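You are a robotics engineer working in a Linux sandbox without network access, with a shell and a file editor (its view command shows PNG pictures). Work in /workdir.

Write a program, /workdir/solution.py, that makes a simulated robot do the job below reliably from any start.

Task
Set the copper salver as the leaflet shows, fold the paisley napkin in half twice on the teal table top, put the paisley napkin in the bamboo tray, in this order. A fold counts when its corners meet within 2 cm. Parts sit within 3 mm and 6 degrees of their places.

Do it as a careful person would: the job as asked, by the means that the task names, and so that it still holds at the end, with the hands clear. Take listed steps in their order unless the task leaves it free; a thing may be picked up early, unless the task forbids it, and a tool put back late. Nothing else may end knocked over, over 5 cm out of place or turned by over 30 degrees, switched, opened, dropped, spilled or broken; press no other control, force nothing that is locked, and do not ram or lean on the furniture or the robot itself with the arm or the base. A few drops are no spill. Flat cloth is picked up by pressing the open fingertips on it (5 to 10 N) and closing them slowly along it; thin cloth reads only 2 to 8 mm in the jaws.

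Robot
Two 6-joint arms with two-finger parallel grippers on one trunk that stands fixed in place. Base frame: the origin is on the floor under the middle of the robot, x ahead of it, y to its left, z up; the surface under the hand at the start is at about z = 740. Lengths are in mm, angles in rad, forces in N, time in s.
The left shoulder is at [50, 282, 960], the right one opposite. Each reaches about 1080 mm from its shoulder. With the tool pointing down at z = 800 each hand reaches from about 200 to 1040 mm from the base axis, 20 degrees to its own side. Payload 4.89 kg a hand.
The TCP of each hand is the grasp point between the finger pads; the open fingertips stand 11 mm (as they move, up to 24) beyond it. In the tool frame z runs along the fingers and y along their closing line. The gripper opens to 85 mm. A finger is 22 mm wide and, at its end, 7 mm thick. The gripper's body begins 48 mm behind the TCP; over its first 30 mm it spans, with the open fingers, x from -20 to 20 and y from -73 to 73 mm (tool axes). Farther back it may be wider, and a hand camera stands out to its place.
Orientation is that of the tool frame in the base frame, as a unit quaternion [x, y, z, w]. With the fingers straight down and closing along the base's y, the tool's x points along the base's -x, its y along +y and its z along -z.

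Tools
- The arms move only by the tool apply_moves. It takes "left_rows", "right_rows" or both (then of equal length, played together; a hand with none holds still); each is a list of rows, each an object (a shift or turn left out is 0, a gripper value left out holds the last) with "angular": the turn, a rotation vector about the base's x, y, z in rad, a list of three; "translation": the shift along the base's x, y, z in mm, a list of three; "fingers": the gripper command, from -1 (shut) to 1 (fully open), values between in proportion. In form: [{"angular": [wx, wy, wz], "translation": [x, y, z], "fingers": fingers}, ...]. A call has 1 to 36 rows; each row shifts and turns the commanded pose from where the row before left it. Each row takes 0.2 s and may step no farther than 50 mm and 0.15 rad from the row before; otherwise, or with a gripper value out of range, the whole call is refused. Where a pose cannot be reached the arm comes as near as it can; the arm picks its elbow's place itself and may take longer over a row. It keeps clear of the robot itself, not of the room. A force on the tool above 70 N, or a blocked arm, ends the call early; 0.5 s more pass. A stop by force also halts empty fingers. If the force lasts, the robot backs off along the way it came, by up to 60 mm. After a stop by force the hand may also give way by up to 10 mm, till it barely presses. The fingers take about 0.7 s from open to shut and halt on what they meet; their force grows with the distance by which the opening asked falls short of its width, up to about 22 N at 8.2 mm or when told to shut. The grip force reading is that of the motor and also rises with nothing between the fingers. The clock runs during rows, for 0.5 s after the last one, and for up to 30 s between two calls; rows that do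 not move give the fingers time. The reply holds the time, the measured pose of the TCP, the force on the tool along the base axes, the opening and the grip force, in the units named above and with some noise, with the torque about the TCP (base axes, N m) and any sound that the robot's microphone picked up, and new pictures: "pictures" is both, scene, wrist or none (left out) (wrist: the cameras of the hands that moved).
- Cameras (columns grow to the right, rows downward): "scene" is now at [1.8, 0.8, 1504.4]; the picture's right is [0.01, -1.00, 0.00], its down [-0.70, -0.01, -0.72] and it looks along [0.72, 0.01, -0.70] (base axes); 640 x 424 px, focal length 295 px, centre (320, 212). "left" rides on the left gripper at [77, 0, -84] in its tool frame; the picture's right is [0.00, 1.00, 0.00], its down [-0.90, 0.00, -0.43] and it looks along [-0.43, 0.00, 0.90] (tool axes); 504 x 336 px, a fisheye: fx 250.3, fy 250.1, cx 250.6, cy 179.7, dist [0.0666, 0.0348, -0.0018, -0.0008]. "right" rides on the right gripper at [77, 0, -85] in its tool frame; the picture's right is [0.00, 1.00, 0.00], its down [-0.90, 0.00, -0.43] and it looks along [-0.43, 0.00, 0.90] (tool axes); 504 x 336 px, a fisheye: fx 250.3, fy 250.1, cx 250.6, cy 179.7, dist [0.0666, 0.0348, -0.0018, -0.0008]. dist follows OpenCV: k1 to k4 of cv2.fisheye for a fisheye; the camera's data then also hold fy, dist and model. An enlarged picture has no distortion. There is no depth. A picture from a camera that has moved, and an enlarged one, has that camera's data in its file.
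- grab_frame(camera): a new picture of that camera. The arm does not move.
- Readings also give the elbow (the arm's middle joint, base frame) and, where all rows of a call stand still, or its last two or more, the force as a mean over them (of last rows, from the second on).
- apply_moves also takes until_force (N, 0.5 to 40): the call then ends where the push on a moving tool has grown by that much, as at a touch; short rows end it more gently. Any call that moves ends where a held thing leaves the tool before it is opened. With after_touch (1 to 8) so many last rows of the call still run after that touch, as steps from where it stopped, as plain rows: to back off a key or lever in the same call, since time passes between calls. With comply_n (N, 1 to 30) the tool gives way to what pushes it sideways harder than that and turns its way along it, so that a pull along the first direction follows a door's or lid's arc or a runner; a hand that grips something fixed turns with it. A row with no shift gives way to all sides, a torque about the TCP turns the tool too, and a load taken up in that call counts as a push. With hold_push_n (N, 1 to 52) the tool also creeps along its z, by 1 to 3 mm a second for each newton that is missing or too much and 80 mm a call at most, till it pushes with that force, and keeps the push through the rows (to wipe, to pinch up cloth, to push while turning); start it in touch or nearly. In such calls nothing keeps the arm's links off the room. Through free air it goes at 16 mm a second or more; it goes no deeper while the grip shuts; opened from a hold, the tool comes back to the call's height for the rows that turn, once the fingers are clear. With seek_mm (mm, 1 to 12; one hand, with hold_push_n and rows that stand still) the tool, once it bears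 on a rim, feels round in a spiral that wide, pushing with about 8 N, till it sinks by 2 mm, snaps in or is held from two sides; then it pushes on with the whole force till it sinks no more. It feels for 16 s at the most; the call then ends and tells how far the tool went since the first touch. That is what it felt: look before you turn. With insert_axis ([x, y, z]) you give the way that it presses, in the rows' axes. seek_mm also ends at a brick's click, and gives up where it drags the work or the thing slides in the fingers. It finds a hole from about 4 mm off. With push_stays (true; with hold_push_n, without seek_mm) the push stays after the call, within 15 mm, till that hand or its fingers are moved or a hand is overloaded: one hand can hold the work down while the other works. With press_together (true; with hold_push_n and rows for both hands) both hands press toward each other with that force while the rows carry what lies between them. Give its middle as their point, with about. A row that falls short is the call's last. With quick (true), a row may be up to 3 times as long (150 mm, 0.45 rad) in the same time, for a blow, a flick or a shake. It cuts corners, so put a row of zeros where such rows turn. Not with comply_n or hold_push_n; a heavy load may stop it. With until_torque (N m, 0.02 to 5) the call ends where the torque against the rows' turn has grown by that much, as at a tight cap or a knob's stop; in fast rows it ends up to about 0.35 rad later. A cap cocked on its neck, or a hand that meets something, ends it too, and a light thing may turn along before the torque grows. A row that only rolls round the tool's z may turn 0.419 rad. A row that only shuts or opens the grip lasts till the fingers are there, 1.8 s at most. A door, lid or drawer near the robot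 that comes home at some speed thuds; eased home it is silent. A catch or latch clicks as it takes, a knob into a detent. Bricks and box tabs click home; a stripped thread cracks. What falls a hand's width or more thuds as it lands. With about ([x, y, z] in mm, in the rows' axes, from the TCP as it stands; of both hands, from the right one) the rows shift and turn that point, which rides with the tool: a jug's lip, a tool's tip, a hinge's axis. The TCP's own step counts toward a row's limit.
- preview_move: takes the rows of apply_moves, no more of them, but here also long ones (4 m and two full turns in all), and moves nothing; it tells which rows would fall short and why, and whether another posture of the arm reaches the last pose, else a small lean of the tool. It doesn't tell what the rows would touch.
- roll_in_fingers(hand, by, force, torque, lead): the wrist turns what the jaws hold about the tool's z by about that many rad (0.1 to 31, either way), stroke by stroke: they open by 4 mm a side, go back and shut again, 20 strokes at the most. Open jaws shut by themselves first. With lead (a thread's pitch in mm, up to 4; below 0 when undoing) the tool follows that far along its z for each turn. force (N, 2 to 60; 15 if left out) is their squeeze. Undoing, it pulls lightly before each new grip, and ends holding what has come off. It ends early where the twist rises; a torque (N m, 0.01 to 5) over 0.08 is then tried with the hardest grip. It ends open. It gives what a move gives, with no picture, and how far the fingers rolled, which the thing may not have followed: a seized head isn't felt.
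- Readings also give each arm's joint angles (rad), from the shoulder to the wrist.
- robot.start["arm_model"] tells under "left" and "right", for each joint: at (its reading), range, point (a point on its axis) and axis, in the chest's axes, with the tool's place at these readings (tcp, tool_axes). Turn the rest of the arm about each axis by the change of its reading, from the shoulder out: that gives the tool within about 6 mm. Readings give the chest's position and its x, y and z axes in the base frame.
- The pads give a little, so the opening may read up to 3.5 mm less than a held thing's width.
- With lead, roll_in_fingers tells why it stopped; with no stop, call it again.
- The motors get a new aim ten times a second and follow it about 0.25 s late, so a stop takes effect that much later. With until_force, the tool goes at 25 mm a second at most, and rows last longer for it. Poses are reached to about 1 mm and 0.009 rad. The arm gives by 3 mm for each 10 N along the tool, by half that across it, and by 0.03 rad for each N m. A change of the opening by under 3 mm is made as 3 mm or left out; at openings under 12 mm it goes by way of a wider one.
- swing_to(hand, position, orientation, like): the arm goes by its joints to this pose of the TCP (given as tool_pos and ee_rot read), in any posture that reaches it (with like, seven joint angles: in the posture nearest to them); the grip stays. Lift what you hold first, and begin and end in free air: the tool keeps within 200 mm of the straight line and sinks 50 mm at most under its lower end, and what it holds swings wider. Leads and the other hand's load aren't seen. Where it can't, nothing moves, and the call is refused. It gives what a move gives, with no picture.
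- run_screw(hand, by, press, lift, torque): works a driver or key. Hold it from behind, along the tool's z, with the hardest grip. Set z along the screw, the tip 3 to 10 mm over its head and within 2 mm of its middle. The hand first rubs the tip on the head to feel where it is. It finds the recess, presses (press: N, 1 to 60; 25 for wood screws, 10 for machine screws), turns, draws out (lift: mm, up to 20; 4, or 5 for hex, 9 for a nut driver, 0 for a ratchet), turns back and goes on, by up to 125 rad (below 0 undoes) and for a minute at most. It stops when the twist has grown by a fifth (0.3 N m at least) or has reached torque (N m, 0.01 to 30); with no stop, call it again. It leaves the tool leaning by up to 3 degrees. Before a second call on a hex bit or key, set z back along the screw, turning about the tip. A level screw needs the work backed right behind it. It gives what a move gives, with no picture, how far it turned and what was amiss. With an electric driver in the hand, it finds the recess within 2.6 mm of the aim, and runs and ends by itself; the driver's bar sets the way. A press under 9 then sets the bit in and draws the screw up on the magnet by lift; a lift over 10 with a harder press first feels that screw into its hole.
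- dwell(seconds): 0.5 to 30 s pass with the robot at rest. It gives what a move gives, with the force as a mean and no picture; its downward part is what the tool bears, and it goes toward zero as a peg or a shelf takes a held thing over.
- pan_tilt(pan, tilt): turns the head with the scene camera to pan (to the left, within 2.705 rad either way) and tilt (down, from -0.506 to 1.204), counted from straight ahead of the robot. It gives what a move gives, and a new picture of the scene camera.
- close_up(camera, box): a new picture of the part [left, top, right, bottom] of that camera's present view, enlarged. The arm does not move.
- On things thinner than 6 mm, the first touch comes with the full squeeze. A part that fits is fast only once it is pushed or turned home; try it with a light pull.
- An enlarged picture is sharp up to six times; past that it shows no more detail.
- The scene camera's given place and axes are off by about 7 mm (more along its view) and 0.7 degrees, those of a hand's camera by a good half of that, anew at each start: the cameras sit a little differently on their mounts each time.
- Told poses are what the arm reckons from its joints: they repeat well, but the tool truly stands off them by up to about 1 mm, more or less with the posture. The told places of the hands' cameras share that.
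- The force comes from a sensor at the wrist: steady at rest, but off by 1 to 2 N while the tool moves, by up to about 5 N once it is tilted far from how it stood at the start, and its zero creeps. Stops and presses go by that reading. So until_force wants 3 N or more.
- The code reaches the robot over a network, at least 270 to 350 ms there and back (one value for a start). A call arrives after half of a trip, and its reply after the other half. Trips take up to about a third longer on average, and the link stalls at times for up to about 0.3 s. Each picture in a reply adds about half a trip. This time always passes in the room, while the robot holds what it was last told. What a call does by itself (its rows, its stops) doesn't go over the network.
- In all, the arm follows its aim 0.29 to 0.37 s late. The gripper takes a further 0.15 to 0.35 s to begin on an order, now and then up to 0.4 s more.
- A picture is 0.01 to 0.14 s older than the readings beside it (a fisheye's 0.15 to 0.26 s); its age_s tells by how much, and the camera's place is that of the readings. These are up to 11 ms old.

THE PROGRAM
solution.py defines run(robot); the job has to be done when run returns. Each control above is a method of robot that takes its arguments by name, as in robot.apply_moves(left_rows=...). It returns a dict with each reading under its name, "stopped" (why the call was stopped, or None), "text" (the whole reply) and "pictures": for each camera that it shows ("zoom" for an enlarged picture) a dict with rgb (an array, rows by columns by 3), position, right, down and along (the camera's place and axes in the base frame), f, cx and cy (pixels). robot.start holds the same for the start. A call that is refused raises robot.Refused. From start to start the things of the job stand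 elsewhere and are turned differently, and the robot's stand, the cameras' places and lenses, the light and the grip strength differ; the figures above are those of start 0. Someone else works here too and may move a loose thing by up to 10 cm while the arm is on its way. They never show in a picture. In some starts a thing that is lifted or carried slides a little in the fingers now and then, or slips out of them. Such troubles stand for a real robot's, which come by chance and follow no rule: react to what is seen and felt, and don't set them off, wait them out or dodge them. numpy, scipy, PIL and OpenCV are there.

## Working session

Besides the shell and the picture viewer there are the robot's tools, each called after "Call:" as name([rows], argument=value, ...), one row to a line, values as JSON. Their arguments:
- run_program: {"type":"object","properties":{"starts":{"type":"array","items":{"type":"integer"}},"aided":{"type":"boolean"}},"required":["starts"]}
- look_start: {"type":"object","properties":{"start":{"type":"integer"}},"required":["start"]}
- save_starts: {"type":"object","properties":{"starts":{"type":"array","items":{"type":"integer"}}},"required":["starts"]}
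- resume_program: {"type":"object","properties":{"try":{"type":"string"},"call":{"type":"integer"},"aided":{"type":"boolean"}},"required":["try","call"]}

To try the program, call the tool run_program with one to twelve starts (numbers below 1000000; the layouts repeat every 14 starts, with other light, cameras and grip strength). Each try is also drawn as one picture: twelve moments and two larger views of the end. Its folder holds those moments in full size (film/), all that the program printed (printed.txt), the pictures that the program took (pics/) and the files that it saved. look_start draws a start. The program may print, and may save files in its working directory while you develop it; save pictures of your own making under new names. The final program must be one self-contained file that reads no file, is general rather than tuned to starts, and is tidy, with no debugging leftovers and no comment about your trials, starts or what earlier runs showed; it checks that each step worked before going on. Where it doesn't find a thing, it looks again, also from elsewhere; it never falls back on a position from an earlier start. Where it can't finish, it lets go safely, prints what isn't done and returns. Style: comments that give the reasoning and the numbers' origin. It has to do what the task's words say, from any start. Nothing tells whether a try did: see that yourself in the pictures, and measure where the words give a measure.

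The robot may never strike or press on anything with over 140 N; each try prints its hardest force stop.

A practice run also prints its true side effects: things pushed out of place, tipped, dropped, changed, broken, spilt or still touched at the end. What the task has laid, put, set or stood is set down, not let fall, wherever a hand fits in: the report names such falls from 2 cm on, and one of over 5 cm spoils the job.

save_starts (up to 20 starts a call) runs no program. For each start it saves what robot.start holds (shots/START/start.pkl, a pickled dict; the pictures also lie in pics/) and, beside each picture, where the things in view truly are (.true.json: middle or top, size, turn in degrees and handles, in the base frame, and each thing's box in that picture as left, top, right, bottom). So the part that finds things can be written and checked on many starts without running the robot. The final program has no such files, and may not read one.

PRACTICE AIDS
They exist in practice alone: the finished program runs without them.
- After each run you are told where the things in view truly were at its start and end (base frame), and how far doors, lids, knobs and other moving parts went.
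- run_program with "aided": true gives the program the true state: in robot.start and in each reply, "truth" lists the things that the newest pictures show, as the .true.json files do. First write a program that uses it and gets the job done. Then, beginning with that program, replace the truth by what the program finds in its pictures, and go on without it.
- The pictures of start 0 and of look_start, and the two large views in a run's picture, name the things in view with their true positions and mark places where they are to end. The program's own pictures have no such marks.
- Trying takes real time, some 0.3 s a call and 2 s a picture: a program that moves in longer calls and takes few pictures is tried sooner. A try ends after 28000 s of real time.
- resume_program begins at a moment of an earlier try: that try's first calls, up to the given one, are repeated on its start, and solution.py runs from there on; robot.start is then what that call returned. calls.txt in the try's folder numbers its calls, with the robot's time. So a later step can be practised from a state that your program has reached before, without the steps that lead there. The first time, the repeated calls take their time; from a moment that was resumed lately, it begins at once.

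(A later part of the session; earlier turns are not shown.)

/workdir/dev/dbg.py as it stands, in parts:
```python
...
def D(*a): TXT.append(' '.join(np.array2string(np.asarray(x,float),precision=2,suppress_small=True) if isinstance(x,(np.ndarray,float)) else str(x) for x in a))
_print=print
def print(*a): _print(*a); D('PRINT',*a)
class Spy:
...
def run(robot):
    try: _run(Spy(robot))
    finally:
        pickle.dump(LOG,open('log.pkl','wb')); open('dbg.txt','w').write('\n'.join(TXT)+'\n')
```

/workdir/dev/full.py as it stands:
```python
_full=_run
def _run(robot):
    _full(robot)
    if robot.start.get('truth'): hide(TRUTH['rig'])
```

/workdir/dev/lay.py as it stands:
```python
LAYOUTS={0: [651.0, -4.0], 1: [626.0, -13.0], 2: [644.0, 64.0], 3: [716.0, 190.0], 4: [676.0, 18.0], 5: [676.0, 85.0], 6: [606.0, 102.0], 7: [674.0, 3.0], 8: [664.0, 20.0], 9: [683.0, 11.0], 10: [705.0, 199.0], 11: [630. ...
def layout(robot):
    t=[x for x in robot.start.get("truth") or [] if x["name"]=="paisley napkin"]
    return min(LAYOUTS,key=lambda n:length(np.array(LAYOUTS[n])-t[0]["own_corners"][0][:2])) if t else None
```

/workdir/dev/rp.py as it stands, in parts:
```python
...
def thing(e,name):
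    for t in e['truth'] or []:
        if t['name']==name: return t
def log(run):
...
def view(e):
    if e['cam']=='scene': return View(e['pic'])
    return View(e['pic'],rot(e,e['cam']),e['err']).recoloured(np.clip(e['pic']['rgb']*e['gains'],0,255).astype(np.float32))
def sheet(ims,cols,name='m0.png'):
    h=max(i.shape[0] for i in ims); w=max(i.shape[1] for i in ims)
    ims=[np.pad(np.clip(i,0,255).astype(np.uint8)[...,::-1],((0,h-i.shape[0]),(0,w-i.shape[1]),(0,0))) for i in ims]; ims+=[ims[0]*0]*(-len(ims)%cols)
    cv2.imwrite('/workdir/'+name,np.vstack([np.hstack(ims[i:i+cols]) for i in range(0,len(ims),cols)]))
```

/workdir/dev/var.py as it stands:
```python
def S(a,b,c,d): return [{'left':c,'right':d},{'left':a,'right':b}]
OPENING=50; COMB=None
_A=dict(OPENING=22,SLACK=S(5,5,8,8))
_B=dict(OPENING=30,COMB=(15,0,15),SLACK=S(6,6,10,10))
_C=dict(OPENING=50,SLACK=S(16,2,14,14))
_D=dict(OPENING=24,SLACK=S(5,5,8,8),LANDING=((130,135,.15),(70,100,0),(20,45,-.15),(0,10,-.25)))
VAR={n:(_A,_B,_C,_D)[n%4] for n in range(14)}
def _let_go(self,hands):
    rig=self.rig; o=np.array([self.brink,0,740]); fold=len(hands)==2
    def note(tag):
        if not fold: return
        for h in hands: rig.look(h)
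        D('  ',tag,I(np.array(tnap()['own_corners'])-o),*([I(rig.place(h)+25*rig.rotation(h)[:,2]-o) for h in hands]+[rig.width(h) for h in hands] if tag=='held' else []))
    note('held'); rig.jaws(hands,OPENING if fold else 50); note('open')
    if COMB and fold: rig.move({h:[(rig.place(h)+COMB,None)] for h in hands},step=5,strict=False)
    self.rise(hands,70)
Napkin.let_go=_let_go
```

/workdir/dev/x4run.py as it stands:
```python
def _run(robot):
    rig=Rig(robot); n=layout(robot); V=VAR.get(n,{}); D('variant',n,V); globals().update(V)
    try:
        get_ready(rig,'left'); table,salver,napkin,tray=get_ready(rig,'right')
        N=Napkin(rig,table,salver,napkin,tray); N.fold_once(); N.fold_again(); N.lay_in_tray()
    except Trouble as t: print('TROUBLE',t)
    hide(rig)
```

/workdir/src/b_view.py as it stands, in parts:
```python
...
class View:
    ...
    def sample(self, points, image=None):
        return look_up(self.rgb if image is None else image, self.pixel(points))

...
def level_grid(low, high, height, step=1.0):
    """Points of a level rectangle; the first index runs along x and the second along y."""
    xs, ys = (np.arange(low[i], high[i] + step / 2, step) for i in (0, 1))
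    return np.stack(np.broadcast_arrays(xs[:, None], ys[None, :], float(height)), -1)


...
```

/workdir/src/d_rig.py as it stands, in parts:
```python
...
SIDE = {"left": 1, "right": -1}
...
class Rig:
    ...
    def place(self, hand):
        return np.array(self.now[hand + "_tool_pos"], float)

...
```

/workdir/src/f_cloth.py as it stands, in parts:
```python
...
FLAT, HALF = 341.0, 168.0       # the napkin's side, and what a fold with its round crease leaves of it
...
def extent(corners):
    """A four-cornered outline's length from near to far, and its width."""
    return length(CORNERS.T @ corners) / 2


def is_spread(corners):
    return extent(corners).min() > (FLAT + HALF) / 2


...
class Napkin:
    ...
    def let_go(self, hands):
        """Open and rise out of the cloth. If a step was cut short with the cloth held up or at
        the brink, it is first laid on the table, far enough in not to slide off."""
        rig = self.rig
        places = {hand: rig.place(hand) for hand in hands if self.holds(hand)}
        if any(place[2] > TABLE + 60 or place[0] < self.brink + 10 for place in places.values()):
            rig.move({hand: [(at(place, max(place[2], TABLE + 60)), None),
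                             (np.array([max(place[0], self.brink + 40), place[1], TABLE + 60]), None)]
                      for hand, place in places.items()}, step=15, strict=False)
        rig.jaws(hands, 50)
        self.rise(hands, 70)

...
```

Call:
run_program(starts=[28,29,30,31,32,33,34,35], aided=true)

```text
start 28: the program crashed; ended at 134 s after 69 calls; force stops 0; side effects: none; picture: runs/028_start28/film.png
truly, at the start (base frame, mm): glass holder middle [730.0, 412.0, 760.0], turned 16.0 degrees; guest glass middle [853.0, 381.0, 780.0], turned 100.0 degrees; glass holder middle [740.0, 170.0, 760.0], turned 85.0 degrees; guest glass middle [657.0, 194.0, 780.0], turned -88.0 degrees; sugar pot middle [726.0, 67.0, 760.0], turned 111.0 degrees; sugar pot lid middle [628.0, 111.0, 755.0], turned 106.0 degrees; paisley napkin middle [830.0, -179.0, 740.0], its own corners [[651.0, -4.0, 741.0], [658.0, -347.0, 741.0], [1000.0, -347.0, 741.0], [993.0, -3.0, 741.0]], 100% lying open; teal table top top [963.0, -150.0, 740.0], turned -90.0 degrees; guest basket top [866.0, -507.0, 745.0], turned -89.0 degrees
truly, at the end (base frame, mm): glass holder middle [730.0, 412.0, 760.0], turned 16.0 degrees; guest glass middle [853.0, 381.0, 780.0], turned 100.0 degrees; glass holder middle [740.0, 170.0, 760.0], turned 85.0 degrees; guest glass middle [657.0, 194.0, 780.0], turned -88.0 degrees; sugar pot middle [726.0, 67.0, 760.0], turned 111.0 degrees; sugar pot lid middle [628.0, 111.0, 755.0], turned 106.0 degrees; paisley napkin middle [657.0, -169.0, 737.0], its own corners [[570.0, 8.0, 690.0], [573.0, -332.0, 686.0], [795.0, -343.0, 741.0], [799.0, 1.0, 741.0]], 69% lying open; teal table top top [963.0, -150.0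, 740.0], turned -90.0 degrees; guest basket top [866.0, -507.0, 745.0], turned -89.0 degrees; bamboo tray middle [866.0, -507.0, 754.0], turned -89.0 degrees; copper salver middle [878.0, 180.0, 746.0], turned -90.0 degrees
Traceback (most recent call last):
  File "solution.py", line 1662, in run
    try: _run(Spy(robot))
         ~~~~^^^^^^^^^^^^
  File "solution.py", line 1716, in _run
    N=Napkin(rig,table,salver,napkin,tray); N.fold_once(); N.fold_again(); N.lay_in_tray()
                                            ~~~~~~~~~~~^^
  File "solution.py", line 1497, in fold_once
    self.fold(self.lane(self.corners[:, 1].mean(), FLAT / 2 + 45, FLAT / 2 + 45))
    ~~~~~~~~~^^^^^^^^^^^^^^^^^^^^^^^^^^^^^^^^^^^^^^^^^^^^^^^^^^^^^^^^^^^^^^^^^^^^
  File "solution.py", line 1484, in fold
    far = self.attempt(SIDE, lambda: self.lay_over(y))
  File "solution.py", line 1442, in attempt
    return action()
  File "solution.py", line 1484, in <lambda>
    far = self.attempt(SIDE, lambda: self.lay_over(y))
                                     ~~~~~~~~~~~~~^^^
  File "solution.py", line 1475, in lay_over
    ends = {hand: np.array([far[hand][0] - (tip[0] - held[hand][0]) - SLACK[first][hand], tip[1], TABLE])
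                                                                      ~~~~~^^^^^^^
TypeError: list indices must be integers or slices, not numpy.bool

start 29: the program crashed; ended at 119 s after 62 calls; force stops 0; side effects: none; picture: runs/028_start29/film.png
truly, at the start (base frame, mm): glass holder middle [898.0, 386.0, 760.0], turned 142.0 degrees; guest glass middle [674.0, 375.0, 780.0], turned -159.0 degrees; glass holder middle [738.0, 134.0, 760.0], turned 89.0 degrees; guest glass middle [645.0, 181.0, 780.0], turned 70.0 degrees; sugar pot middle [747.0, 46.0, 760.0], turned -88.0 degrees; sugar pot lid middle [646.0, 69.0, 755.0], turned -104.0 degrees; paisley napkin middle [814.0, -178.0, 740.0], its own corners [[626.0, -13.0, 741.0], [652.0, -355.0, 741.0], [993.0, -336.0, 741.0], [966.0, 5.0, 741.0]], 100% lying open; teal table top top [963.0, -150.0, 740.0], turned -90.0 degrees; guest basket top [765.0, -528.0, 745.0], turned -79.0 degrees; copper salver middle [878.0, 180.0, 746.0], turned -90.0 degrees
truly, at the end (base frame, mm): glass holder middle [898.0, 386.0, 760.0], turned 142.0 degrees; guest glass middle [674.0, 375.0, 780.0], turned -159.0 degrees; glass holder middle [738.0, 134.0, 760.0], turned 89.0 degrees; guest glass middle [645.0, 181.0, 780.0], turned 70.0 degrees; sugar pot middle [747.0, 46.0, 760.0], turned -88.0 degrees; sugar pot lid middle [646.0, 69.0, 755.0], turned -104.0 degrees; paisley napkin middle [659.0, -169.0, 737.0], its own corners [[569.0, 8.0, 689.0], [574.0, -332.0, 689.0], [798.0, -342.0, 741.0], [799.0, 0.0, 741.0]], 70% lying open; teal table top top [963.0, -150.0, 740.0], turned -90.0 degrees; guest basket top [765.0, -528.0, 745.0], turned -79.0 degrees; bamboo tray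 middle [765.0, -528.0, 754.0], turned -79.0 degrees; copper salver middle [878.0, 180.0, 746.0], turned -90.0 degrees
Traceback (most recent call last):
  File "solution.py", line 1662, in run
    try: _run(Spy(robot))
         ~~~~^^^^^^^^^^^^
  File "solution.py", line 1716, in _run
    N=Napkin(rig,table,salver,napkin,tray); N.fold_once(); N.fold_again(); N.lay_in_tray()
                                            ~~~~~~~~~~~^^
  File "solution.py", line 1497, in fold_once
    self.fold(self.lane(self.corners[:, 1].mean(), FLAT / 2 + 45, FLAT / 2 + 45))
    ~~~~~~~~~^^^^^^^^^^^^^^^^^^^^^^^^^^^^^^^^^^^^^^^^^^^^^^^^^^^^^^^^^^^^^^^^^^^^
  File "solution.py", line 1484, in fold
    far = self.attempt(SIDE, lambda: self.lay_over(y))
  File "solution.py", line 1442, in attempt
    return action()
  File "solution.py", line 1484, in <lambda>
    far = self.attempt(SIDE, lambda: self.lay_over(y))
                                     ~~~~~~~~~~~~~^^^
  File "solution.py", line 1475, in lay_over
    ends = {hand: np.array([far[hand][0] - (tip[0] - held[hand][0]) - SLACK[first][hand], tip[1], TABLE])
                                                                      ~~~~~^^^^^^^
TypeError: list indices must be integers or slices, not numpy.bool

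start 30: the program crashed; ended at 121 s after 63 calls; force stops 0; side effects: none; picture: runs/028_start30/film.png
truly, at the start (base frame, mm): glass holder middle [760.0, 402.0, 760.0], turned 39.0 degrees; guest glass middle [638.0, 257.0, 780.0], turned 109.0 degrees; glass holder middle [730.0, 264.0, 760.0], turned 115.0 degrees; guest glass middle [718.0, 495.0, 780.0], turned 66.0 degrees; sugar pot middle [729.0, 101.0, 760.0], turned -82.0 degrees; sugar pot lid middle [637.0, 122.0, 755.0], turned -25.0 degrees; paisley napkin middle [826.0, -108.0, 740.0], its own corners [[644.0, 64.0, 741.0], [658.0, -280.0, 741.0], [999.0, -272.0, 741.0], [985.0, 71.0, 741.0]], 100% lying open; teal table top top [963.0, -100.0, 740.0], turned -90.0 degrees; guest basket top [911.0, -446.0, 745.0], turned -105.0 degrees; copper salver middle [878.0, 230.0, 746.0], turned -90.0 degrees
truly, at the end (base frame, mm): glass holder middle [760.0, 402.0, 760.0], turned 39.0 degrees; guest glass middle [638.0, 257.0, 780.0], turned 109.0 degrees; glass holder middle [730.0, 264.0, 760.0], turned 115.0 degrees; guest glass middle [718.0, 495.0, 780.0], turned 66.0 degrees; sugar pot middle [729.0, 101.0, 760.0], turned -82.0 degrees; sugar pot lid middle [637.0, 122.0, 755.0], turned -25.0 degrees; paisley napkin middle [653.0, -80.0, 716.0], its own corners [[571.0, 100.0, 623.0], [581.0, -226.0, 601.0], [783.0, -261.0, 741.0], [805.0, 81.0, 741.0]], 68% lying open; teal table top top [963.0, -100.0, 740.0], turned -90.0 degrees; guest basket top [911.0, -446.0, 745.0], turned -105.0 degrees; copper salver middle [878.0, 230.0, 746.0], turned -90.0 degrees; bamboo tray middle [911.0, -446.0, 754.0], turned -105.0 degrees
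Traceback (most recent call last):
  File "solution.py", line 1662, in run
    try: _run(Spy(robot))
         ~~~~^^^^^^^^^^^^
  File "solution.py", line 1716, in _run
    N=Napkin(rig,table,salver,napkin,tray); N.fold_once(); N.fold_again(); N.lay_in_tray()
                                            ~~~~~~~~~~~^^
  File "solution.py", line 1497, in fold_once
    self.fold(self.lane(self.corners[:, 1].mean(), FLAT / 2 + 45, FLAT / 2 + 45))
    ~~~~~~~~~^^^^^^^^^^^^^^^^^^^^^^^^^^^^^^^^^^^^^^^^^^^^^^^^^^^^^^^^^^^^^^^^^^^^
  File "solution.py", line 1484, in fold
    far = self.attempt(SIDE, lambda: self.lay_over(y))
  File "solution.py", line 1442, in attempt
    return action()
  File "solution.py", line 1484, in <lambda>
    far = self.attempt(SIDE, lambda: self.lay_over(y))
                                     ~~~~~~~~~~~~~^^^
  File "solution.py", line 1475, in lay_over
    ends = {hand: np.array([far[hand][0] - (tip[0] - held[hand][0]) - SLACK[first][hand], tip[1], TABLE])
                                                                      ~~~~~^^^^^^^
TypeError: list indices must be integers or slices, not numpy.bool

start 31: the program crashed; ended at 127 s after 63 calls; force stops 0; side effects: none; picture: runs/028_start31/film.png
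truly, at the start (base frame, mm): glass holder middle [829.0, 556.0, 760.0], turned -104.0 degrees; guest glass middle [721.0, 548.0, 780.0], turned -74.0 degrees; glass holder middle [794.0, 395.0, 760.0], turned 116.0 degrees; guest glass middle [685.0, 387.0, 780.0], turned -90.0 degrees; sugar pot middle [790.0, 289.0, 760.0], turned -95.0 degrees; sugar pot lid middle [687.0, 315.0, 755.0], turned -89.0 degrees; paisley napkin middle [902.0, 22.0, 740.0], its own corners [[716.0, 190.0, 741.0], [738.0, -153.0, 741.0], [1079.0, -139.0, 741.0], [1057.0, 204.0, 741.0]], 100% lying open; teal table top top [1013.0, 50.0, 740.0], turned -90.0 degrees; guest basket top [794.0, -310.0, 745.0], turned -93.0 degrees; bamboo tray middle [794.0, -310.0, 754.0], turned -93.0 degrees
truly, at the end (base frame, mm): glass holder middle [829.0, 556.0, 760.0], turned -104.0 degrees; guest glass middle [721.0, 548.0, 780.0], turned -74.0 degrees; glass holder middle [794.0, 395.0, 760.0], turned 116.0 degrees; guest glass middle [685.0, 387.0, 780.0], turned -90.0 degrees; sugar pot middle [790.0, 289.0, 760.0], turned -95.0 degrees; sugar pot lid middle [687.0, 315.0, 755.0], turned -89.0 degrees; paisley napkin middle [709.0, 38.0, 737.0], its own corners [[621.0, 216.0, 692.0], [623.0, -125.0, 687.0], [847.0, -136.0, 741.0], [851.0, 208.0, 741.0]], 70% lying open; teal table top top [1013.0, 50.0, 740.0], turned -90.0 degrees; guest basket top [794.0, -310.0, 745.0], turned -93.0 degrees; bamboo tray middle [794.0, -310.0, 754.0], turned -93.0 degrees; copper salver middle [928.0, 380.0, 746.0], turned -90.0 degrees
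Traceback (most recent call last):
  File "solution.py", line 1662, in run
    try: _run(Spy(robot))
         ~~~~^^^^^^^^^^^^
  File "solution.py", line 1716, in _run
    N=Napkin(rig,table,salver,napkin,tray); N.fold_once(); N.fold_again(); N.lay_in_tray()
                                            ~~~~~~~~~~~^^
  File "solution.py", line 1497, in fold_once
    self.fold(self.lane(self.corners[:, 1].mean(), FLAT / 2 + 45, FLAT / 2 + 45))
    ~~~~~~~~~^^^^^^^^^^^^^^^^^^^^^^^^^^^^^^^^^^^^^^^^^^^^^^^^^^^^^^^^^^^^^^^^^^^^
  File "solution.py", line 1484, in fold
    far = self.attempt(SIDE, lambda: self.lay_over(y))
  File "solution.py", line 1442, in attempt
    return action()
  File "solution.py", line 1484, in <lambda>
    far = self.attempt(SIDE, lambda: self.lay_over(y))
                                     ~~~~~~~~~~~~~^^^
  File "solution.py", line 1475, in lay_over
    ends = {hand: np.array([far[hand][0] - (tip[0] - held[hand][0]) - SLACK[first][hand], tip[1], TABLE])
                                                                      ~~~~~^^^^^^^
TypeError: list indices must be integers or slices, not numpy.bool

start 32: the program crashed; ended at 123 s after 61 calls; force stops 0; side effects: none; picture: runs/028_start32/film.png
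truly, at the start (base frame, mm): glass holder middle [809.0, 417.0, 760.0], turned -174.0 degrees; guest glass middle [634.0, 338.0, 780.0], turned -35.0 degrees; glass holder middle [749.0, 235.0, 760.0], turned 101.0 degrees; guest glass middle [668.0, 218.0, 780.0], turned -112.0 degrees; sugar pot middle [744.0, 107.0, 760.0], turned 123.0 degrees; sugar pot lid middle [642.0, 70.0, 755.0], turned -75.0 degrees; paisley napkin middle [855.0, -157.0, 740.0], its own corners [[676.0, 18.0, 741.0], [684.0, -325.0, 741.0], [1025.0, -325.0, 741.0], [1018.0, 19.0, 741.0]], 100% lying open; teal table top top [963.0, -150.0, 740.0], turned -90.0 degrees; guest basket top [893.0, -513.0, 745.0], turned -103.0 degrees
truly, at the end (base frame, mm): glass holder middle [809.0, 417.0, 760.0], turned -174.0 degrees; guest glass middle [634.0, 338.0, 780.0], turned -35.0 degrees; glass holder middle [749.0, 235.0, 760.0], turned 101.0 degrees; guest glass middle [668.0, 218.0, 780.0], turned -112.0 degrees; sugar pot middle [744.0, 107.0, 760.0], turned 123.0 degrees; sugar pot lid middle [642.0, 70.0, 755.0], turned -75.0 degrees; paisley napkin middle [656.0, -153.0, 717.0], its own corners [[573.0, 18.0, 615.0], [575.0, -313.0, 617.0], [799.0, -325.0, 741.0], [797.0, 19.0, 741.0]], 69% lying open; teal table top top [963.0, -150.0, 740.0], turned -90.0 degrees; guest basket top [893.0, -513.0, 745.0], turned -103.0 degrees; copper salver middle [878.0, 180.0, 746.0], turned -90.0 degrees; bamboo tray middle [893.0, -513.0, 754.0], turned -103.0 degrees
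Traceback (most recent call last):
  File "solution.py", line 1662, in run
    try: _run(Spy(robot))
         ~~~~^^^^^^^^^^^^
  File "solution.py", line 1716, in _run
    N=Napkin(rig,table,salver,napkin,tray); N.fold_once(); N.fold_again(); N.lay_in_tray()
                                            ~~~~~~~~~~~^^
  File "solution.py", line 1497, in fold_once
    self.fold(self.lane(self.corners[:, 1].mean(), FLAT / 2 + 45, FLAT / 2 + 45))
    ~~~~~~~~~^^^^^^^^^^^^^^^^^^^^^^^^^^^^^^^^^^^^^^^^^^^^^^^^^^^^^^^^^^^^^^^^^^^^
  File "solution.py", line 1484, in fold
    far = self.attempt(SIDE, lambda: self.lay_over(y))
  File "solution.py", line 1442, in attempt
    return action()
  File "solution.py", line 1484, in <lambda>
    far = self.attempt(SIDE, lambda: self.lay_over(y))
                                     ~~~~~~~~~~~~~^^^
  File "solution.py", line 1475, in lay_over
    ends = {hand: np.array([far[hand][0] - (tip[0] - held[hand][0]) - SLACK[first][hand], tip[1], TABLE])
                                                                      ~~~~~^^^^^^^
TypeError: list indices must be integers or slices, not numpy.bool

start 33: the program crashed; ended at 121 s after 64 calls; force stops 0; side effects: none; picture: runs/028_start33/film.png
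truly, at the start (base frame, mm): glass holder middle [881.0, 468.0, 760.0], turned 50.0 degrees; guest glass middle [641.0, 350.0, 780.0], turned -92.0 degrees; glass holder middle [733.0, 305.0, 760.0], turned 88.0 degrees; guest glass middle [659.0, 516.0, 780.0], turned 135.0 degrees; sugar pot middle [742.0, 187.0, 760.0], turned -117.0 degrees; sugar pot lid middle [635.0, 200.0, 755.0], turned -88.0 degrees; paisley napkin middle [858.0, -87.0, 740.0], its own corners [[676.0, 85.0, 741.0], [690.0, -259.0, 741.0], [1031.0, -251.0, 741.0], [1017.0, 92.0, 741.0]], 100% lying open; teal table top top [963.0, -50.0, 740.0], turned -90.0 degrees; guest basket top [783.0, -419.0, 745.0], turned -91.0 degrees; copper salver middle [878.0, 280.0, 746.0], turned -90.0 degrees
truly, at the end (base frame, mm): glass holder middle [881.0, 468.0, 760.0], turned 50.0 degrees; guest glass middle [641.0, 350.0, 780.0], turned -92.0 degrees; glass holder middle [733.0, 305.0, 760.0], turned 88.0 degrees; guest glass middle [659.0, 516.0, 780.0], turned 135.0 degrees; sugar pot middle [742.0, 187.0, 760.0], turned -117.0 degrees; sugar pot lid middle [635.0, 200.0, 755.0], turned -88.0 degrees; paisley napkin middle [663.0, -83.0, 744.0], its own corners [[569.0, 93.0, 753.0], [662.0, -145.0, 741.0], [807.0, -253.0, 741.0], [789.0, 91.0, 741.0]], 70% lying open; teal table top top [963.0, -50.0, 740.0], turned -90.0 degrees; guest basket top [783.0, -419.0, 745.0], turned -91.0 degrees; bamboo tray middle [783.0, -419.0, 754.0], turned -91.0 degrees; copper salver middle [878.0, 280.0, 746.0], turned -90.0 degrees
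Traceback (most recent call last):
  File "solution.py", line 1662, in run
    try: _run(Spy(robot))
         ~~~~^^^^^^^^^^^^
  File "solution.py", line 1716, in _run
    N=Napkin(rig,table,salver,napkin,tray); N.fold_once(); N.fold_again(); N.lay_in_tray()
                                            ~~~~~~~~~~~^^
  File "solution.py", line 1497, in fold_once
    self.fold(self.lane(self.corners[:, 1].mean(), FLAT / 2 + 45, FLAT / 2 + 45))
    ~~~~~~~~~^^^^^^^^^^^^^^^^^^^^^^^^^^^^^^^^^^^^^^^^^^^^^^^^^^^^^^^^^^^^^^^^^^^^
  File "solution.py", line 1484, in fold
    far = self.attempt(SIDE, lambda: self.lay_over(y))
  File "solution.py", line 1442, in attempt
    return action()
  File "solution.py", line 1484, in <lambda>
    far = self.attempt(SIDE, lambda: self.lay_over(y))
                                     ~~~~~~~~~~~~~^^^
  File "solution.py", line 1475, in lay_over
    ends = {hand: np.array([far[hand][0] - (tip[0] - held[hand][0]) - SLACK[first][hand], tip[1], TABLE])
                                                                      ~~~~~^^^^^^^
TypeError: list indices must be integers or slices, not numpy.bool

start 34: the program crashed; ended at 120 s after 61 calls; force stops 0; side effects: none; picture: runs/028_start34/film.png
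truly, at the start (base frame, mm): glass holder middle [686.0, 448.0, 760.0], turned 107.0 degrees; guest glass middle [783.0, 547.0, 780.0], turned 114.0 degrees; glass holder middle [751.0, 348.0, 760.0], turned 87.0 degrees; guest glass middle [631.0, 284.0, 780.0], turned -144.0 degrees; sugar pot middle [748.0, 164.0, 760.0], turned -95.0 degrees; sugar pot lid middle [658.0, 193.0, 755.0], turned -97.0 degrees; paisley napkin middle [788.0, -70.0, 740.0], its own corners [[606.0, 102.0, 741.0], [620.0, -241.0, 741.0], [961.0, -235.0, 741.0], [947.0, 109.0, 741.0]], 100% lying open; teal table top top [963.0, -50.0, 740.0], turned -90.0 degrees; guest basket top [875.0, -435.0, 745.0], turned -82.0 degrees
truly, at the end (base frame, mm): glass holder middle [686.0, 448.0, 760.0], turned 107.0 degrees; guest glass middle [783.0, 547.0, 780.0], turned 114.0 degrees; glass holder middle [751.0, 348.0, 760.0], turned 87.0 degrees; guest glass middle [631.0, 284.0, 780.0], turned -144.0 degrees; sugar pot middle [748.0, 164.0, 760.0], turned -95.0 degrees; sugar pot lid middle [658.0, 193.0, 755.0], turned -97.0 degrees; paisley napkin middle [663.0, -99.0, 745.0], its own corners [[578.0, 54.0, 762.0], [632.0, -235.0, 741.0], [824.0, -246.0, 741.0], [770.0, 94.0, 741.0]], 71% lying open; teal table top top [963.0, -50.0, 740.0], turned -90.0 degrees; guest basket top [875.0, -435.0, 745.0], turned -82.0 degrees; copper salver middle [878.0, 280.0, 746.0], turned -90.0 degrees; bamboo tray middle [875.0, -435.0, 754.0], turned -82.0 degrees
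Traceback (most recent call last):
  File "solution.py", line 1662, in run
    try: _run(Spy(robot))
         ~~~~^^^^^^^^^^^^
  File "solution.py", line 1716, in _run
    N=Napkin(rig,table,salver,napkin,tray); N.fold_once(); N.fold_again(); N.lay_in_tray()
                                            ~~~~~~~~~~~^^
  File "solution.py", line 1497, in fold_once
    self.fold(self.lane(self.corners[:, 1].mean(), FLAT / 2 + 45, FLAT / 2 + 45))
    ~~~~~~~~~^^^^^^^^^^^^^^^^^^^^^^^^^^^^^^^^^^^^^^^^^^^^^^^^^^^^^^^^^^^^^^^^^^^^
  File "solution.py", line 1484, in fold
    far = self.attempt(SIDE, lambda: self.lay_over(y))
  File "solution.py", line 1442, in attempt
    return action()
  File "solution.py", line 1484, in <lambda>
    far = self.attempt(SIDE, lambda: self.lay_over(y))
                                     ~~~~~~~~~~~~~^^^
  File "solution.py", line 1475, in lay_over
    ends = {hand: np.array([far[hand][0] - (tip[0] - held[hand][0]) - SLACK[first][hand], tip[1], TABLE])
                                                                      ~~~~~^^^^^^^
TypeError: list indices must be integers or slices, not numpy.bool

start 35: the program crashed; ended at 120 s after 61 calls; force stops 0; side effects: none; picture: runs/028_start35/film.png
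truly, at the start (base frame, mm): glass holder middle [840.0, 344.0, 760.0], turned 57.0 degrees; guest glass middle [735.0, 287.0, 780.0], turned 101.0 degrees; glass holder middle [782.0, 180.0, 760.0], turned 93.0 degrees; guest glass middle [703.0, 195.0, 780.0], turned 4.0 degrees; sugar pot middle [795.0, 90.0, 760.0], turned -89.0 degrees; sugar pot lid middle [706.0, 84.0, 755.0], turned 101.0 degrees; paisley napkin middle [853.0, -172.0, 740.0], its own corners [[674.0, 3.0, 741.0], [682.0, -341.0, 741.0], [1023.0, -339.0, 741.0], [1015.0, 4.0, 741.0]], 100% lying open; teal table top top [1013.0, -150.0, 740.0], turned -90.0 degrees; guest basket top [883.0, -508.0, 745.0], turned -93.0 degrees
truly, at the end (base frame, mm): glass holder middle [840.0, 344.0, 760.0], turned 57.0 degrees; guest glass middle [735.0, 287.0, 780.0], turned 101.0 degrees; glass holder middle [782.0, 180.0, 760.0], turned 93.0 degrees; guest glass middle [703.0, 195.0, 780.0], turned 4.0 degrees; sugar pot middle [795.0, 90.0, 760.0], turned -89.0 degrees; sugar pot lid middle [706.0, 84.0, 755.0], turned 101.0 degrees; paisley napkin middle [711.0, -167.0, 742.0], its own corners [[610.0, 10.0, 747.0], [614.0, -328.0, 719.0], [848.0, -339.0, 741.0], [848.0, 4.0, 741.0]], 73% lying open; teal table top top [1013.0, -150.0, 740.0], turned -90.0 degrees; guest basket top [883.0, -508.0, 745.0], turned -93.0 degrees; bamboo tray middle [883.0, -508.0, 754.0], turned -93.0 degrees; copper salver middle [928.0, 180.0, 746.0], turned -90.0 degrees
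Traceback (most recent call last):
  File "solution.py", line 1662, in run
    try: _run(Spy(robot))
         ~~~~^^^^^^^^^^^^
  File "solution.py", line 1716, in _run
    N=Napkin(rig,table,salver,napkin,tray); N.fold_once(); N.fold_again(); N.lay_in_tray()
                                            ~~~~~~~~~~~^^
  File "solution.py", line 1497, in fold_once
    self.fold(self.lane(self.corners[:, 1].mean(), FLAT / 2 + 45, FLAT / 2 + 45))
    ~~~~~~~~~^^^^^^^^^^^^^^^^^^^^^^^^^^^^^^^^^^^^^^^^^^^^^^^^^^^^^^^^^^^^^^^^^^^^
  File "solution.py", line 1484, in fold
    far = self.attempt(SIDE, lambda: self.lay_over(y))
  File "solution.py", line 1442, in attempt
    return action()
  File "solution.py", line 1484, in <lambda>
    far = self.attempt(SIDE, lambda: self.lay_over(y))
                                     ~~~~~~~~~~~~~^^^
  File "solution.py", line 1475, in lay_over
    ends = {hand: np.array([far[hand][0] - (tip[0] - held[hand][0]) - SLACK[first][hand], tip[1], TABLE])
                                                                      ~~~~~^^^^^^^
TypeError: list indices must be integers or slices, not numpy.bool
```

```bash
cd /workdir; python3 - <<'EOF'
p='src/f_cloth.py'; s=open(p).read()
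s=s.replace("return extent(corners).min() > (FLAT + HALF) / 2","return bool(extent(corners).min() > (FLAT + HALF) / 2)")
s=s.replace("max(place[0], self.brink + 40)","max(place[0], self.brink + 130)")
open(p,'w').write(s)
p='dev/dbg.py'; s=open(p).read()
s=s.replace("    try: _run(Spy(robot))\n","    try: _run(Spy(robot))\n    except Exception as e: D(traceback.format_exc()); _print('CRASH',repr(e)[:100],traceback.extract_tb(e.__traceback__)[-1].name)\n")
open(p,'w').write(s)
EOF
dev/mk.sh dev/dbg.py dev/lay.py dev/x4.py dev/var.py dev/x4run.py && echo ok
```

```text
ok
```

Call:
run_program(starts=[28,29,30,31,32,33,34,35], aided=true)

```text
start 28: the program ran to its end; ended at 306 s after 129 calls; force stops 0; side effects: none; picture: runs/029_start28/film.png
truly, at the start (base frame, mm): glass holder middle [730.0, 412.0, 760.0], turned 16.0 degrees; guest glass middle [853.0, 381.0, 780.0], turned 100.0 degrees; glass holder middle [740.0, 170.0, 760.0], turned 85.0 degrees; guest glass middle [657.0, 194.0, 780.0], turned -88.0 degrees; sugar pot middle [726.0, 67.0, 760.0], turned 111.0 degrees; sugar pot lid middle [628.0, 111.0, 755.0], turned 106.0 degrees; paisley napkin middle [830.0, -179.0, 740.0], its own corners [[651.0, -4.0, 741.0], [658.0, -347.0, 741.0], [1000.0, -347.0, 741.0], [993.0, -3.0, 741.0]], 100% lying open; teal table top top [963.0, -150.0, 740.0], turned -90.0 degrees; guest basket top [866.0, -507.0, 745.0], turned -89.0 degrees
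truly, at the end (base frame, mm): sugar pot middle [726.0, 67.0, 760.0], turned 111.0 degrees; sugar pot lid middle [628.0, 111.0, 755.0], turned 106.0 degrees; paisley napkin middle [872.0, -517.0, 749.0], its own corners [[953.0, -605.0, 748.0], [950.0, -600.0, 747.0], [956.0, -596.0, 746.0], [939.0, -598.0, 749.0]], 26% lying open; teal table top top [963.0, -150.0, 740.0], turned -90.0 degrees; guest basket top [866.0, -507.0, 745.0], turned -89.0 degrees

start 29: the program ran to its end; ended at 297 s after 123 calls; force stops 0; side effects: none; picture: runs/029_start29/film.png
truly, at the start (base frame, mm): glass holder middle [898.0, 386.0, 760.0], turned 142.0 degrees; guest glass middle [674.0, 375.0, 780.0], turned -159.0 degrees; glass holder middle [738.0, 134.0, 760.0], turned 89.0 degrees; guest glass middle [645.0, 181.0, 780.0], turned 70.0 degrees; sugar pot middle [747.0, 46.0, 760.0], turned -88.0 degrees; sugar pot lid middle [646.0, 69.0, 755.0], turned -104.0 degrees; paisley napkin middle [814.0, -178.0, 740.0], its own corners [[626.0, -13.0, 741.0], [652.0, -355.0, 741.0], [993.0, -336.0, 741.0], [966.0, 5.0, 741.0]], 100% lying open; teal table top top [963.0, -150.0, 740.0], turned -90.0 degrees; guest basket top [765.0, -528.0, 745.0], turned -79.0 degrees; copper salver middle [878.0, 180.0, 746.0], turned -90.0 degrees
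truly, at the end (base frame, mm): glass holder middle [738.0, 134.0, 760.0], turned 89.0 degrees; sugar pot middle [747.0, 46.0, 760.0], turned -88.0 degrees; sugar pot lid middle [646.0, 69.0, 755.0], turned -104.0 degrees; paisley napkin middle [770.0, -539.0, 749.0], its own corners [[864.0, -609.0, 750.0], [861.0, -607.0, 748.0], [865.0, -606.0, 746.0], [850.0, -607.0, 749.0]], 26% lying open; teal table top top [963.0, -150.0, 740.0], turned -90.0 degrees; guest basket top [765.0, -528.0, 745.0], turned -79.0 degrees

start 30: the program ran to its end; ended at 294 s after 123 calls; force stops 0; side effects: none; picture: runs/029_start30/film.png
truly, at the start (base frame, mm): glass holder middle [760.0, 402.0, 760.0], turned 39.0 degrees; guest glass middle [638.0, 257.0, 780.0], turned 109.0 degrees; glass holder middle [730.0, 264.0, 760.0], turned 115.0 degrees; guest glass middle [718.0, 495.0, 780.0], turned 66.0 degrees; sugar pot middle [729.0, 101.0, 760.0], turned -82.0 degrees; sugar pot lid middle [637.0, 122.0, 755.0], turned -25.0 degrees; paisley napkin middle [826.0, -108.0, 740.0], its own corners [[644.0, 64.0, 741.0], [658.0, -280.0, 741.0], [999.0, -272.0, 741.0], [985.0, 71.0, 741.0]], 100% lying open; teal table top top [963.0, -100.0, 740.0], turned -90.0 degrees; guest basket top [911.0, -446.0, 745.0], turned -105.0 degrees; copper salver middle [878.0, 230.0, 746.0], turned -90.0 degrees
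truly, at the end (base frame, mm): sugar pot middle [728.0, 102.0, 760.0], turned -85.0 degrees; sugar pot lid middle [637.0, 122.0, 755.0], turned -25.0 degrees; paisley napkin middle [910.0, -456.0, 750.0], its own corners [[961.0, -559.0, 753.0], [960.0, -558.0, 748.0], [966.0, -559.0, 746.0], [954.0, -544.0, 754.0]], 27% lying open; teal table top top [963.0, -100.0, 740.0], turned -90.0 degrees; guest basket top [911.0, -446.0, 745.0], turned -105.0 degrees

start 31: the program ran to its end; ended at 306 s after 123 calls; force stops 0; side effects: none; picture: runs/029_start31/film.png
truly, at the start (base frame, mm): glass holder middle [829.0, 556.0, 760.0], turned -104.0 degrees; guest glass middle [721.0, 548.0, 780.0], turned -74.0 degrees; glass holder middle [794.0, 395.0, 760.0], turned 116.0 degrees; guest glass middle [685.0, 387.0, 780.0], turned -90.0 degrees; sugar pot middle [790.0, 289.0, 760.0], turned -95.0 degrees; sugar pot lid middle [687.0, 315.0, 755.0], turned -89.0 degrees; paisley napkin middle [902.0, 22.0, 740.0], its own corners [[716.0, 190.0, 741.0], [738.0, -153.0, 741.0], [1079.0, -139.0, 741.0], [1057.0, 204.0, 741.0]], 100% lying open; teal table top top [1013.0, 50.0, 740.0], turned -90.0 degrees; guest basket top [794.0, -310.0, 745.0], turned -93.0 degrees; bamboo tray middle [794.0, -310.0, 754.0], turned -93.0 degrees
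truly, at the end (base frame, mm): paisley napkin middle [794.0, -322.0, 749.0], its own corners [[872.0, -413.0, 748.0], [869.0, -408.0, 747.0], [871.0, -406.0, 746.0], [858.0, -408.0, 749.0]], 26% lying open; teal table top top [1013.0, 50.0, 740.0], turned -90.0 degrees; guest basket top [794.0, -310.0, 745.0], turned -93.0 degrees

start 32: the program ran to its end; ended at 243 s after 101 calls; force stops 0; side effects: none; picture: runs/029_start32/film.png
truly, at the start (base frame, mm): glass holder middle [809.0, 417.0, 760.0], turned -174.0 degrees; guest glass middle [634.0, 338.0, 780.0], turned -35.0 degrees; glass holder middle [749.0, 235.0, 760.0], turned 101.0 degrees; guest glass middle [668.0, 218.0, 780.0], turned -112.0 degrees; sugar pot middle [744.0, 107.0, 760.0], turned 123.0 degrees; sugar pot lid middle [642.0, 70.0, 755.0], turned -75.0 degrees; paisley napkin middle [855.0, -157.0, 740.0], its own corners [[676.0, 18.0, 741.0], [684.0, -325.0, 741.0], [1025.0, -325.0, 741.0], [1018.0, 19.0, 741.0]], 100% lying open; teal table top top [963.0, -150.0, 740.0], turned -90.0 degrees; guest basket top [893.0, -513.0, 745.0], turned -103.0 degrees
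truly, at the end (base frame, mm): sugar pot middle [744.0, 107.0, 760.0], turned 123.0 degrees; sugar pot lid middle [642.0, 70.0, 755.0], turned -75.0 degrees; paisley napkin middle [690.0, -110.0, 744.0], its own corners [[602.0, -188.0, 745.0], [612.0, -190.0, 743.0], [614.0, -195.0, 741.0], [603.0, -171.0, 745.0]], 26% lying open; teal table top top [963.0, -150.0, 740.0], turned -90.0 degrees
TROUBLE stopped in row 3 (right hand): the held thing left the tool; the commanded pose is now the measured one

start 33: the program ran to its end; ended at 294 s after 125 calls; force stops 0; side effects: none; picture: runs/029_start33/film.png
truly, at the start (base frame, mm): glass holder middle [881.0, 468.0, 760.0], turned 50.0 degrees; guest glass middle [641.0, 350.0, 780.0], turned -92.0 degrees; glass holder middle [733.0, 305.0, 760.0], turned 88.0 degrees; guest glass middle [659.0, 516.0, 780.0], turned 135.0 degrees; sugar pot middle [742.0, 187.0, 760.0], turned -117.0 degrees; sugar pot lid middle [635.0, 200.0, 755.0], turned -88.0 degrees; paisley napkin middle [858.0, -87.0, 740.0], its own corners [[676.0, 85.0, 741.0], [690.0, -259.0, 741.0], [1031.0, -251.0, 741.0], [1017.0, 92.0, 741.0]], 100% lying open; teal table top top [963.0, -50.0, 740.0], turned -90.0 degrees; guest basket top [783.0, -419.0, 745.0], turned -91.0 degrees; copper salver middle [878.0, 280.0, 746.0], turned -90.0 degrees
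truly, at the end (base frame, mm): paisley napkin middle [786.0, -432.0, 749.0], its own corners [[868.0, -519.0, 749.0], [863.0, -515.0, 747.0], [865.0, -514.0, 746.0], [857.0, -511.0, 749.0]], 27% lying open; teal table top top [963.0, -50.0, 740.0], turned -90.0 degrees; guest basket top [783.0, -419.0, 745.0], turned -91.0 degrees

start 34: the program ran to its end; ended at 297 s after 121 calls; force stops 0; side effects: none; picture: runs/029_start34/film.png
truly, at the start (base frame, mm): glass holder middle [686.0, 448.0, 760.0], turned 107.0 degrees; guest glass middle [783.0, 547.0, 780.0], turned 114.0 degrees; glass holder middle [751.0, 348.0, 760.0], turned 87.0 degrees; guest glass middle [631.0, 284.0, 780.0], turned -144.0 degrees; sugar pot middle [748.0, 164.0, 760.0], turned -95.0 degrees; sugar pot lid middle [658.0, 193.0, 755.0], turned -97.0 degrees; paisley napkin middle [788.0, -70.0, 740.0], its own corners [[606.0, 102.0, 741.0], [620.0, -241.0, 741.0], [961.0, -235.0, 741.0], [947.0, 109.0, 741.0]], 100% lying open; teal table top top [963.0, -50.0, 740.0], turned -90.0 degrees; guest basket top [875.0, -435.0, 745.0], turned -82.0 degrees
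truly, at the end (base frame, mm): sugar pot middle [748.0, 164.0, 760.0], turned -95.0 degrees; sugar pot lid middle [658.0, 193.0, 755.0], turned -97.0 degrees; paisley napkin middle [881.0, -440.0, 749.0], its own corners [[974.0, -512.0, 748.0], [971.0, -513.0, 747.0], [975.0, -510.0, 746.0], [964.0, -502.0, 749.0]], 27% lying open; teal table top top [963.0, -50.0, 740.0], turned -90.0 degrees; guest basket top [875.0, -435.0, 745.0], turned -82.0 degrees

start 35: the program ran to its end; ended at 131 s after 66 calls; force stops 0; side effects: none; picture: runs/029_start35/film.png
truly, at the start (base frame, mm): glass holder middle [840.0, 344.0, 760.0], turned 57.0 degrees; guest glass middle [735.0, 287.0, 780.0], turned 101.0 degrees; glass holder middle [782.0, 180.0, 760.0], turned 93.0 degrees; guest glass middle [703.0, 195.0, 780.0], turned 4.0 degrees; sugar pot middle [795.0, 90.0, 760.0], turned -89.0 degrees; sugar pot lid middle [706.0, 84.0, 755.0], turned 101.0 degrees; paisley napkin middle [853.0, -172.0, 740.0], its own corners [[674.0, 3.0, 741.0], [682.0, -341.0, 741.0], [1023.0, -339.0, 741.0], [1015.0, 4.0, 741.0]], 100% lying open; teal table top top [1013.0, -150.0, 740.0], turned -90.0 degrees; guest basket top [883.0, -508.0, 745.0], turned -93.0 degrees
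truly, at the end (base frame, mm): glass holder middle [782.0, 180.0, 760.0], turned 93.0 degrees; guest glass middle [703.0, 195.0, 780.0], turned 4.0 degrees; sugar pot middle [795.0, 90.0, 760.0], turned -89.0 degrees; sugar pot lid middle [706.0, 84.0, 755.0], turned 101.0 degrees; paisley napkin middle [774.0, -167.0, 742.0], its own corners [[866.0, 4.0, 741.0], [851.0, -337.0, 743.0], [852.0, -336.0, 741.0], [850.0, 8.0, 741.0]], 53% lying open; teal table top top [1013.0, -150.0, 740.0], turned -90.0 degrees; guest basket top [883.0, -508.0, 745.0], turned -93.0 degrees; copper salver middle [928.0, 180.0, 746.0], turned -90.0 degrees; bamboo tray middle [883.0, -508.0, 754.0], turned -93.0 degrees; tea leaflet middle [1188.0, 167.0, 873.0], turned -84.0 degrees
TROUBLE the right hand ended 270 mm off its aim
```

```bash
cd /workdir; for s in 28 32 29 33 30 34 31 35; do echo == $s; grep -E -e 'held|open|d03|top \[|STOP|PRINT|scoop' runs/029_start$s/dbg.txt | cut -c1-150; done; tail -3 runs/029_start35/dbg.txt | cut -c1-200
```

```text
== 28
54 scoop [1.6, 1.6]
   held [[185,-1,28],[183,-343,28],[213,-342,1],[215,-2,1]] [185,-17,10] [183,-326,10] 1.6 1.6
   open [[195,-6,34],[186,-336,34],[212,-342,1],[215,-1,1]]
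   top [223,-8] [202,-340]
   d03 [14,-6] d12 [-7,-2]
   d03 [6,14] d12 [2,-7]
88 scoop [2.4, 3.2]
   held [[171,-37,35],[198,-40,4],[196,-32,1],[170,-53,38]] [170,-60,10] [182,-192,11] 2. 2.4
   open [[177,-40,38],[198,-39,4],[196,-32,1],[179,-58,40]]
   top [199,-48] [214,-223]
   d03 [1,16] d12 [2,-7] d32 [8,-19] MAX 21
   d03 [-4,-15] d12 [-2,8] d32 [-5,19] MAX 20
119 scoop [4.0]
   d03 [14,-7] d12 [-6,-4] d32 [-17,-2] MAX 17
== 32
52 scoop [1.6, 1.6]
   held [[183,18,29],[180,-323,28],[209,-322,1],[211,20,1]] [183,4,10] [181,-304,10] 1.6 1.6
   open [[194,12,38],[186,-318,32],[209,-322,1],[211,20,1]]
   top [223,14] [201,-320]
   d03 [16,-6] d12 [-7,-2]
   d03 [7,16] d12 [3,-7]
80 scoop [2.3, 2.3]
   held [[175,-32,34],[201,-31,4],[198,-25,1],[174,-51,38]] [175,-55,11] [195,-186,15] 2. 2.
   open [[184,-33,36],[201,-30,4],[197,-25,1],[182,-57,43]]
   top [208,-43] [216,-212]
   d03 [1,17] d12 [4,-5] d32 [14,-24] MAX 30
99 STOP stopped in row 3 (right hand): the held thing left the tool; the commanded pose is now the lay_in_tray/turn_left/drag/rise/move/play
PRINT TROUBLE stopped in row 3 (right hand): the held thing left the tool; the commanded pose is now the measured one
== 29
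52 scoop [1.6, 1.6]
   held [[185,-1,26],[179,-345,27],[208,-345,1],[214,-4,1]] [185,-20,10] [179,-327,10] 1.6 1.6
   open [[200,-8,35],[185,-335,31],[209,-345,1],[214,-4,1]]
   top [222,-8] [198,-340]
   d03 [14,-7] d12 [-7,2]
   d03 [2,13] d12 [-2,-6]
81 scoop [2.3, 2.1]
   held [[183,-28,34],[212,-34,6],[213,-27,1],[182,-40,34]] [183,-51,12] [191,-183,12] 2.1 2.1
   open [[193,-35,39],[212,-33,5],[213,-27,1],[194,-50,38]]
   top [212,-42] [226,-214]
   d03 [0,15] d12 [0,-6] d32 [4,-17] MAX 18
   d03 [-2,-15] d12 [2,5] d32 [-1,17] MAX 17
113 scoop [3.7]
   d03 [14,-2] d12 [-4,-1] d32 [-15,-1] MAX 15
== 33
54 scoop [1.6, 1.6]
   held [[186,87,29],[182,-254,29],[210,-256,1],[218,85,1]] [186,70,11] [182,-237,10] 1.6 1.6
   open [[200,80,38],[192,-251,28],[210,-256,1],[218,85,1]]
   top [225,80] [203,-253]
   d03 [12,-5] d12 [-6,0]
   d03 [4,11] d12 [-1,-5]
83 scoop [2.5, 2.5]
   held [[178,6,33],[206,1,4],[206,6,1],[178,-5,35]] [178,-18,11] [187,-150,11] 1.9 2.5
   open [[190,3,37],[206,1,4],[206,6,1],[190,-11,38]]
   top [205,-3] [223,-181]
   d03 [1,12] d12 [-1,-5] d32 [3,-10] MAX 12
   d03 [-3,-12] d12 [1,4] d32 [-1,10] MAX 12
115 scoop [4.0]
   d03 [11,-8] d12 [-2,-1] d32 [-8,3] MAX 14
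== 30
54 scoop [1.7, 1.7]
   held [[182,80,24],[186,-263,24],[212,-261,1],[218,79,1]] [182,64,9] [185,-242,10] 1.7 1.7
   open [[206,74,34],[204,-259,3],[212,-261,1],[218,81,1]]
   top [212,73] [202,-253]
   d03 [6,-9] d12 [-8,2]
   d03 [6,6] d12 [-2,-8]
82 scoop [1.9, 2.9]
   held [[186,-10,21],[208,-20,4],[210,-12,1],[184,-18,25]] [185,-36,10] [180,-167,12] 1.9 1.9
   open [[208,-12,5],[208,-19,3],[210,-11,1],[208,-19,5]]
   top [204,-24] [206,-203]
   d03 [3,9] d12 [-1,-8] d32 [0,-16] MAX 16
   d03 [-4,-8] d12 [1,8] d32 [1,15] MAX 15
113 scoop [4.1]
   d03 [7,-15] d12 [-6,1] d32 [-12,15] MAX 21
== 34
52 scoop [1.6, 1.6]
   held [[176,104,28],[190,-238,28],[216,-238,1],[210,105,1]] [175,88,10] [190,-221,11] 1.6 1.6
   open [[198,92,39],[210,-239,3],[216,-239,1],[210,105,1]]
   top [215,98] [208,-236]
   d03 [10,-6] d12 [-7,0]
   d03 [6,10] d12 [0,-7]
80 scoop [2.3, 2.1]
   held [[178,19,28],[212,12,5],[210,19,1],[178,9,35]] [178,-6,12] [185,-138,12] 2.1 2.1
   open [[202,16,27],[212,13,4],[210,19,1],[202,6,27]]
   top [204,10] [214,-170]
   d03 [2,11] d12 [2,-6] d32 [-2,-11] MAX 12
   d03 [-3,-10] d12 [0,7] d32 [4,11] MAX 12
111 scoop [3.7]
   d03 [10,-10] d12 [-4,-3] d32 [-11,8] MAX 14
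== 31
54 scoop [1.6, 1.6]
   held [[186,207,29],[188,-136,28],[212,-136,1],[212,207,1]] [181,189,11] [184,-119,11] 1.6 1.6
   open [[200,201,36],[192,-127,33],[212,-136,1],[212,207,1]]
   top [218,200] [207,-131]
   d03 [15,-6] d12 [-3,1]
   d03 [6,14] d12 [-1,-2]
82 scoop [2.7, 3.2]
   held [[184,92,30],[204,88,4],[206,91,1],[184,77,35]] [178,65,11] [185,-68,11] 1.9 2.4
   open [[194,88,34],[204,88,4],[206,91,1],[196,72,36]]
   top [207,78] [212,-98]
   d03 [0,15] d12 [-1,-3] d32 [6,-14] MAX 16
   d03 [-1,-14] d12 [0,3] d32 [-5,13] MAX 14
113 scoop [4.1]
   d03 [14,-5] d12 [-2,-2] d32 [-13,-2] MAX 15
== 35
52 scoop [1.6, 2.0]
   held [[182,7,43],[184,-335,40],[212,-336,1],[210,8,1]] [178,-10,24] [179,-318,22] 1.6 1.6
   open [[186,-5,47],[188,-317,44],[212,-336,1],[210,8,1]]
PRINT TROUBLE the right hand ended 270 mm off its aim
   held [[182,7,43],[184,-335,40],[212,-336,1],[210,8,1]] [178,-10,24] [179,-318,22] 1.6 1.6
   open [[186,-5,47],[188,-317,44],[212,-336,1],[210,8,1]]
PRINT TROUBLE the right hand ended 270 mm off its aim
```

```bash
cd /workdir; cat > /tmp/a.py <<'EOF'
exec(open('/workdir/dev/rp.py').read())
L=log('029_start35')
for e in L[-6::2]: print(e['tag'],[ (np.round(e['state'][h+'_tool_pos']),np.array(e['state'][h+'_joint angles'])) for h in SIDE])
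ims=[]
for s in (28,29,30,31,33,34):
    L=log('029_start%d'%s); es=[e for e in L if e['cam']=='right' and 'measure' in e['tag'] and e['pic'].get('dist') is None and thing(e,'paisley napkin') and thing(e,'paisley napkin')['lies_open']<.4]
    for e in (es[0],es[-1]):
        v=view(e); m=np.array(thing(e,'paisley napkin')['centre'])[:2]; ims.append(v.sample(level_grid(m-135,m+135,748,1.0))[::-1,::-1])
sheet(ims,6)
EOF
python3 /tmp/a.py; tail -5 runs/029_start35/calls.txt
```

```text
55 g/far_corner [(array([651.,  -5., 913.]), array([ 0.49,  0.56,  0.  ,  1.56,  2.4 ,  1.72, -1.1 ])), (array([ 650., -313.,  912.]), array([-0.05,  0.28,  0.  ,  2.  ,  2.6 ,  1.55, -1.62]))]
58 _let_go/note [(array([822., -10., 789.]), array([ 0.34,  1.44,  0.  ,  0.05,  1.29,  1.5 , -1.24])), (array([ 825., -318.,  786.]), array([-0.04,  0.99,  0.  ,  0.97,  1.73,  1.58, -1.61]))]
61 _let_go/note [(array([822., -10., 789.]), array([ 0.34,  1.44,  0.  ,  0.05,  1.29,  1.5 , -1.24])), (array([ 825., -318.,  786.]), array([-0.04,  0.99,  0.  ,  0.97,  1.73,  1.58, -1.61]))]
62 123.6 s apply_moves
63 125.5 s apply_moves
64 126.7 s apply_moves
65 129.8 s pan_tilt
66 131.2 s apply_moves
```

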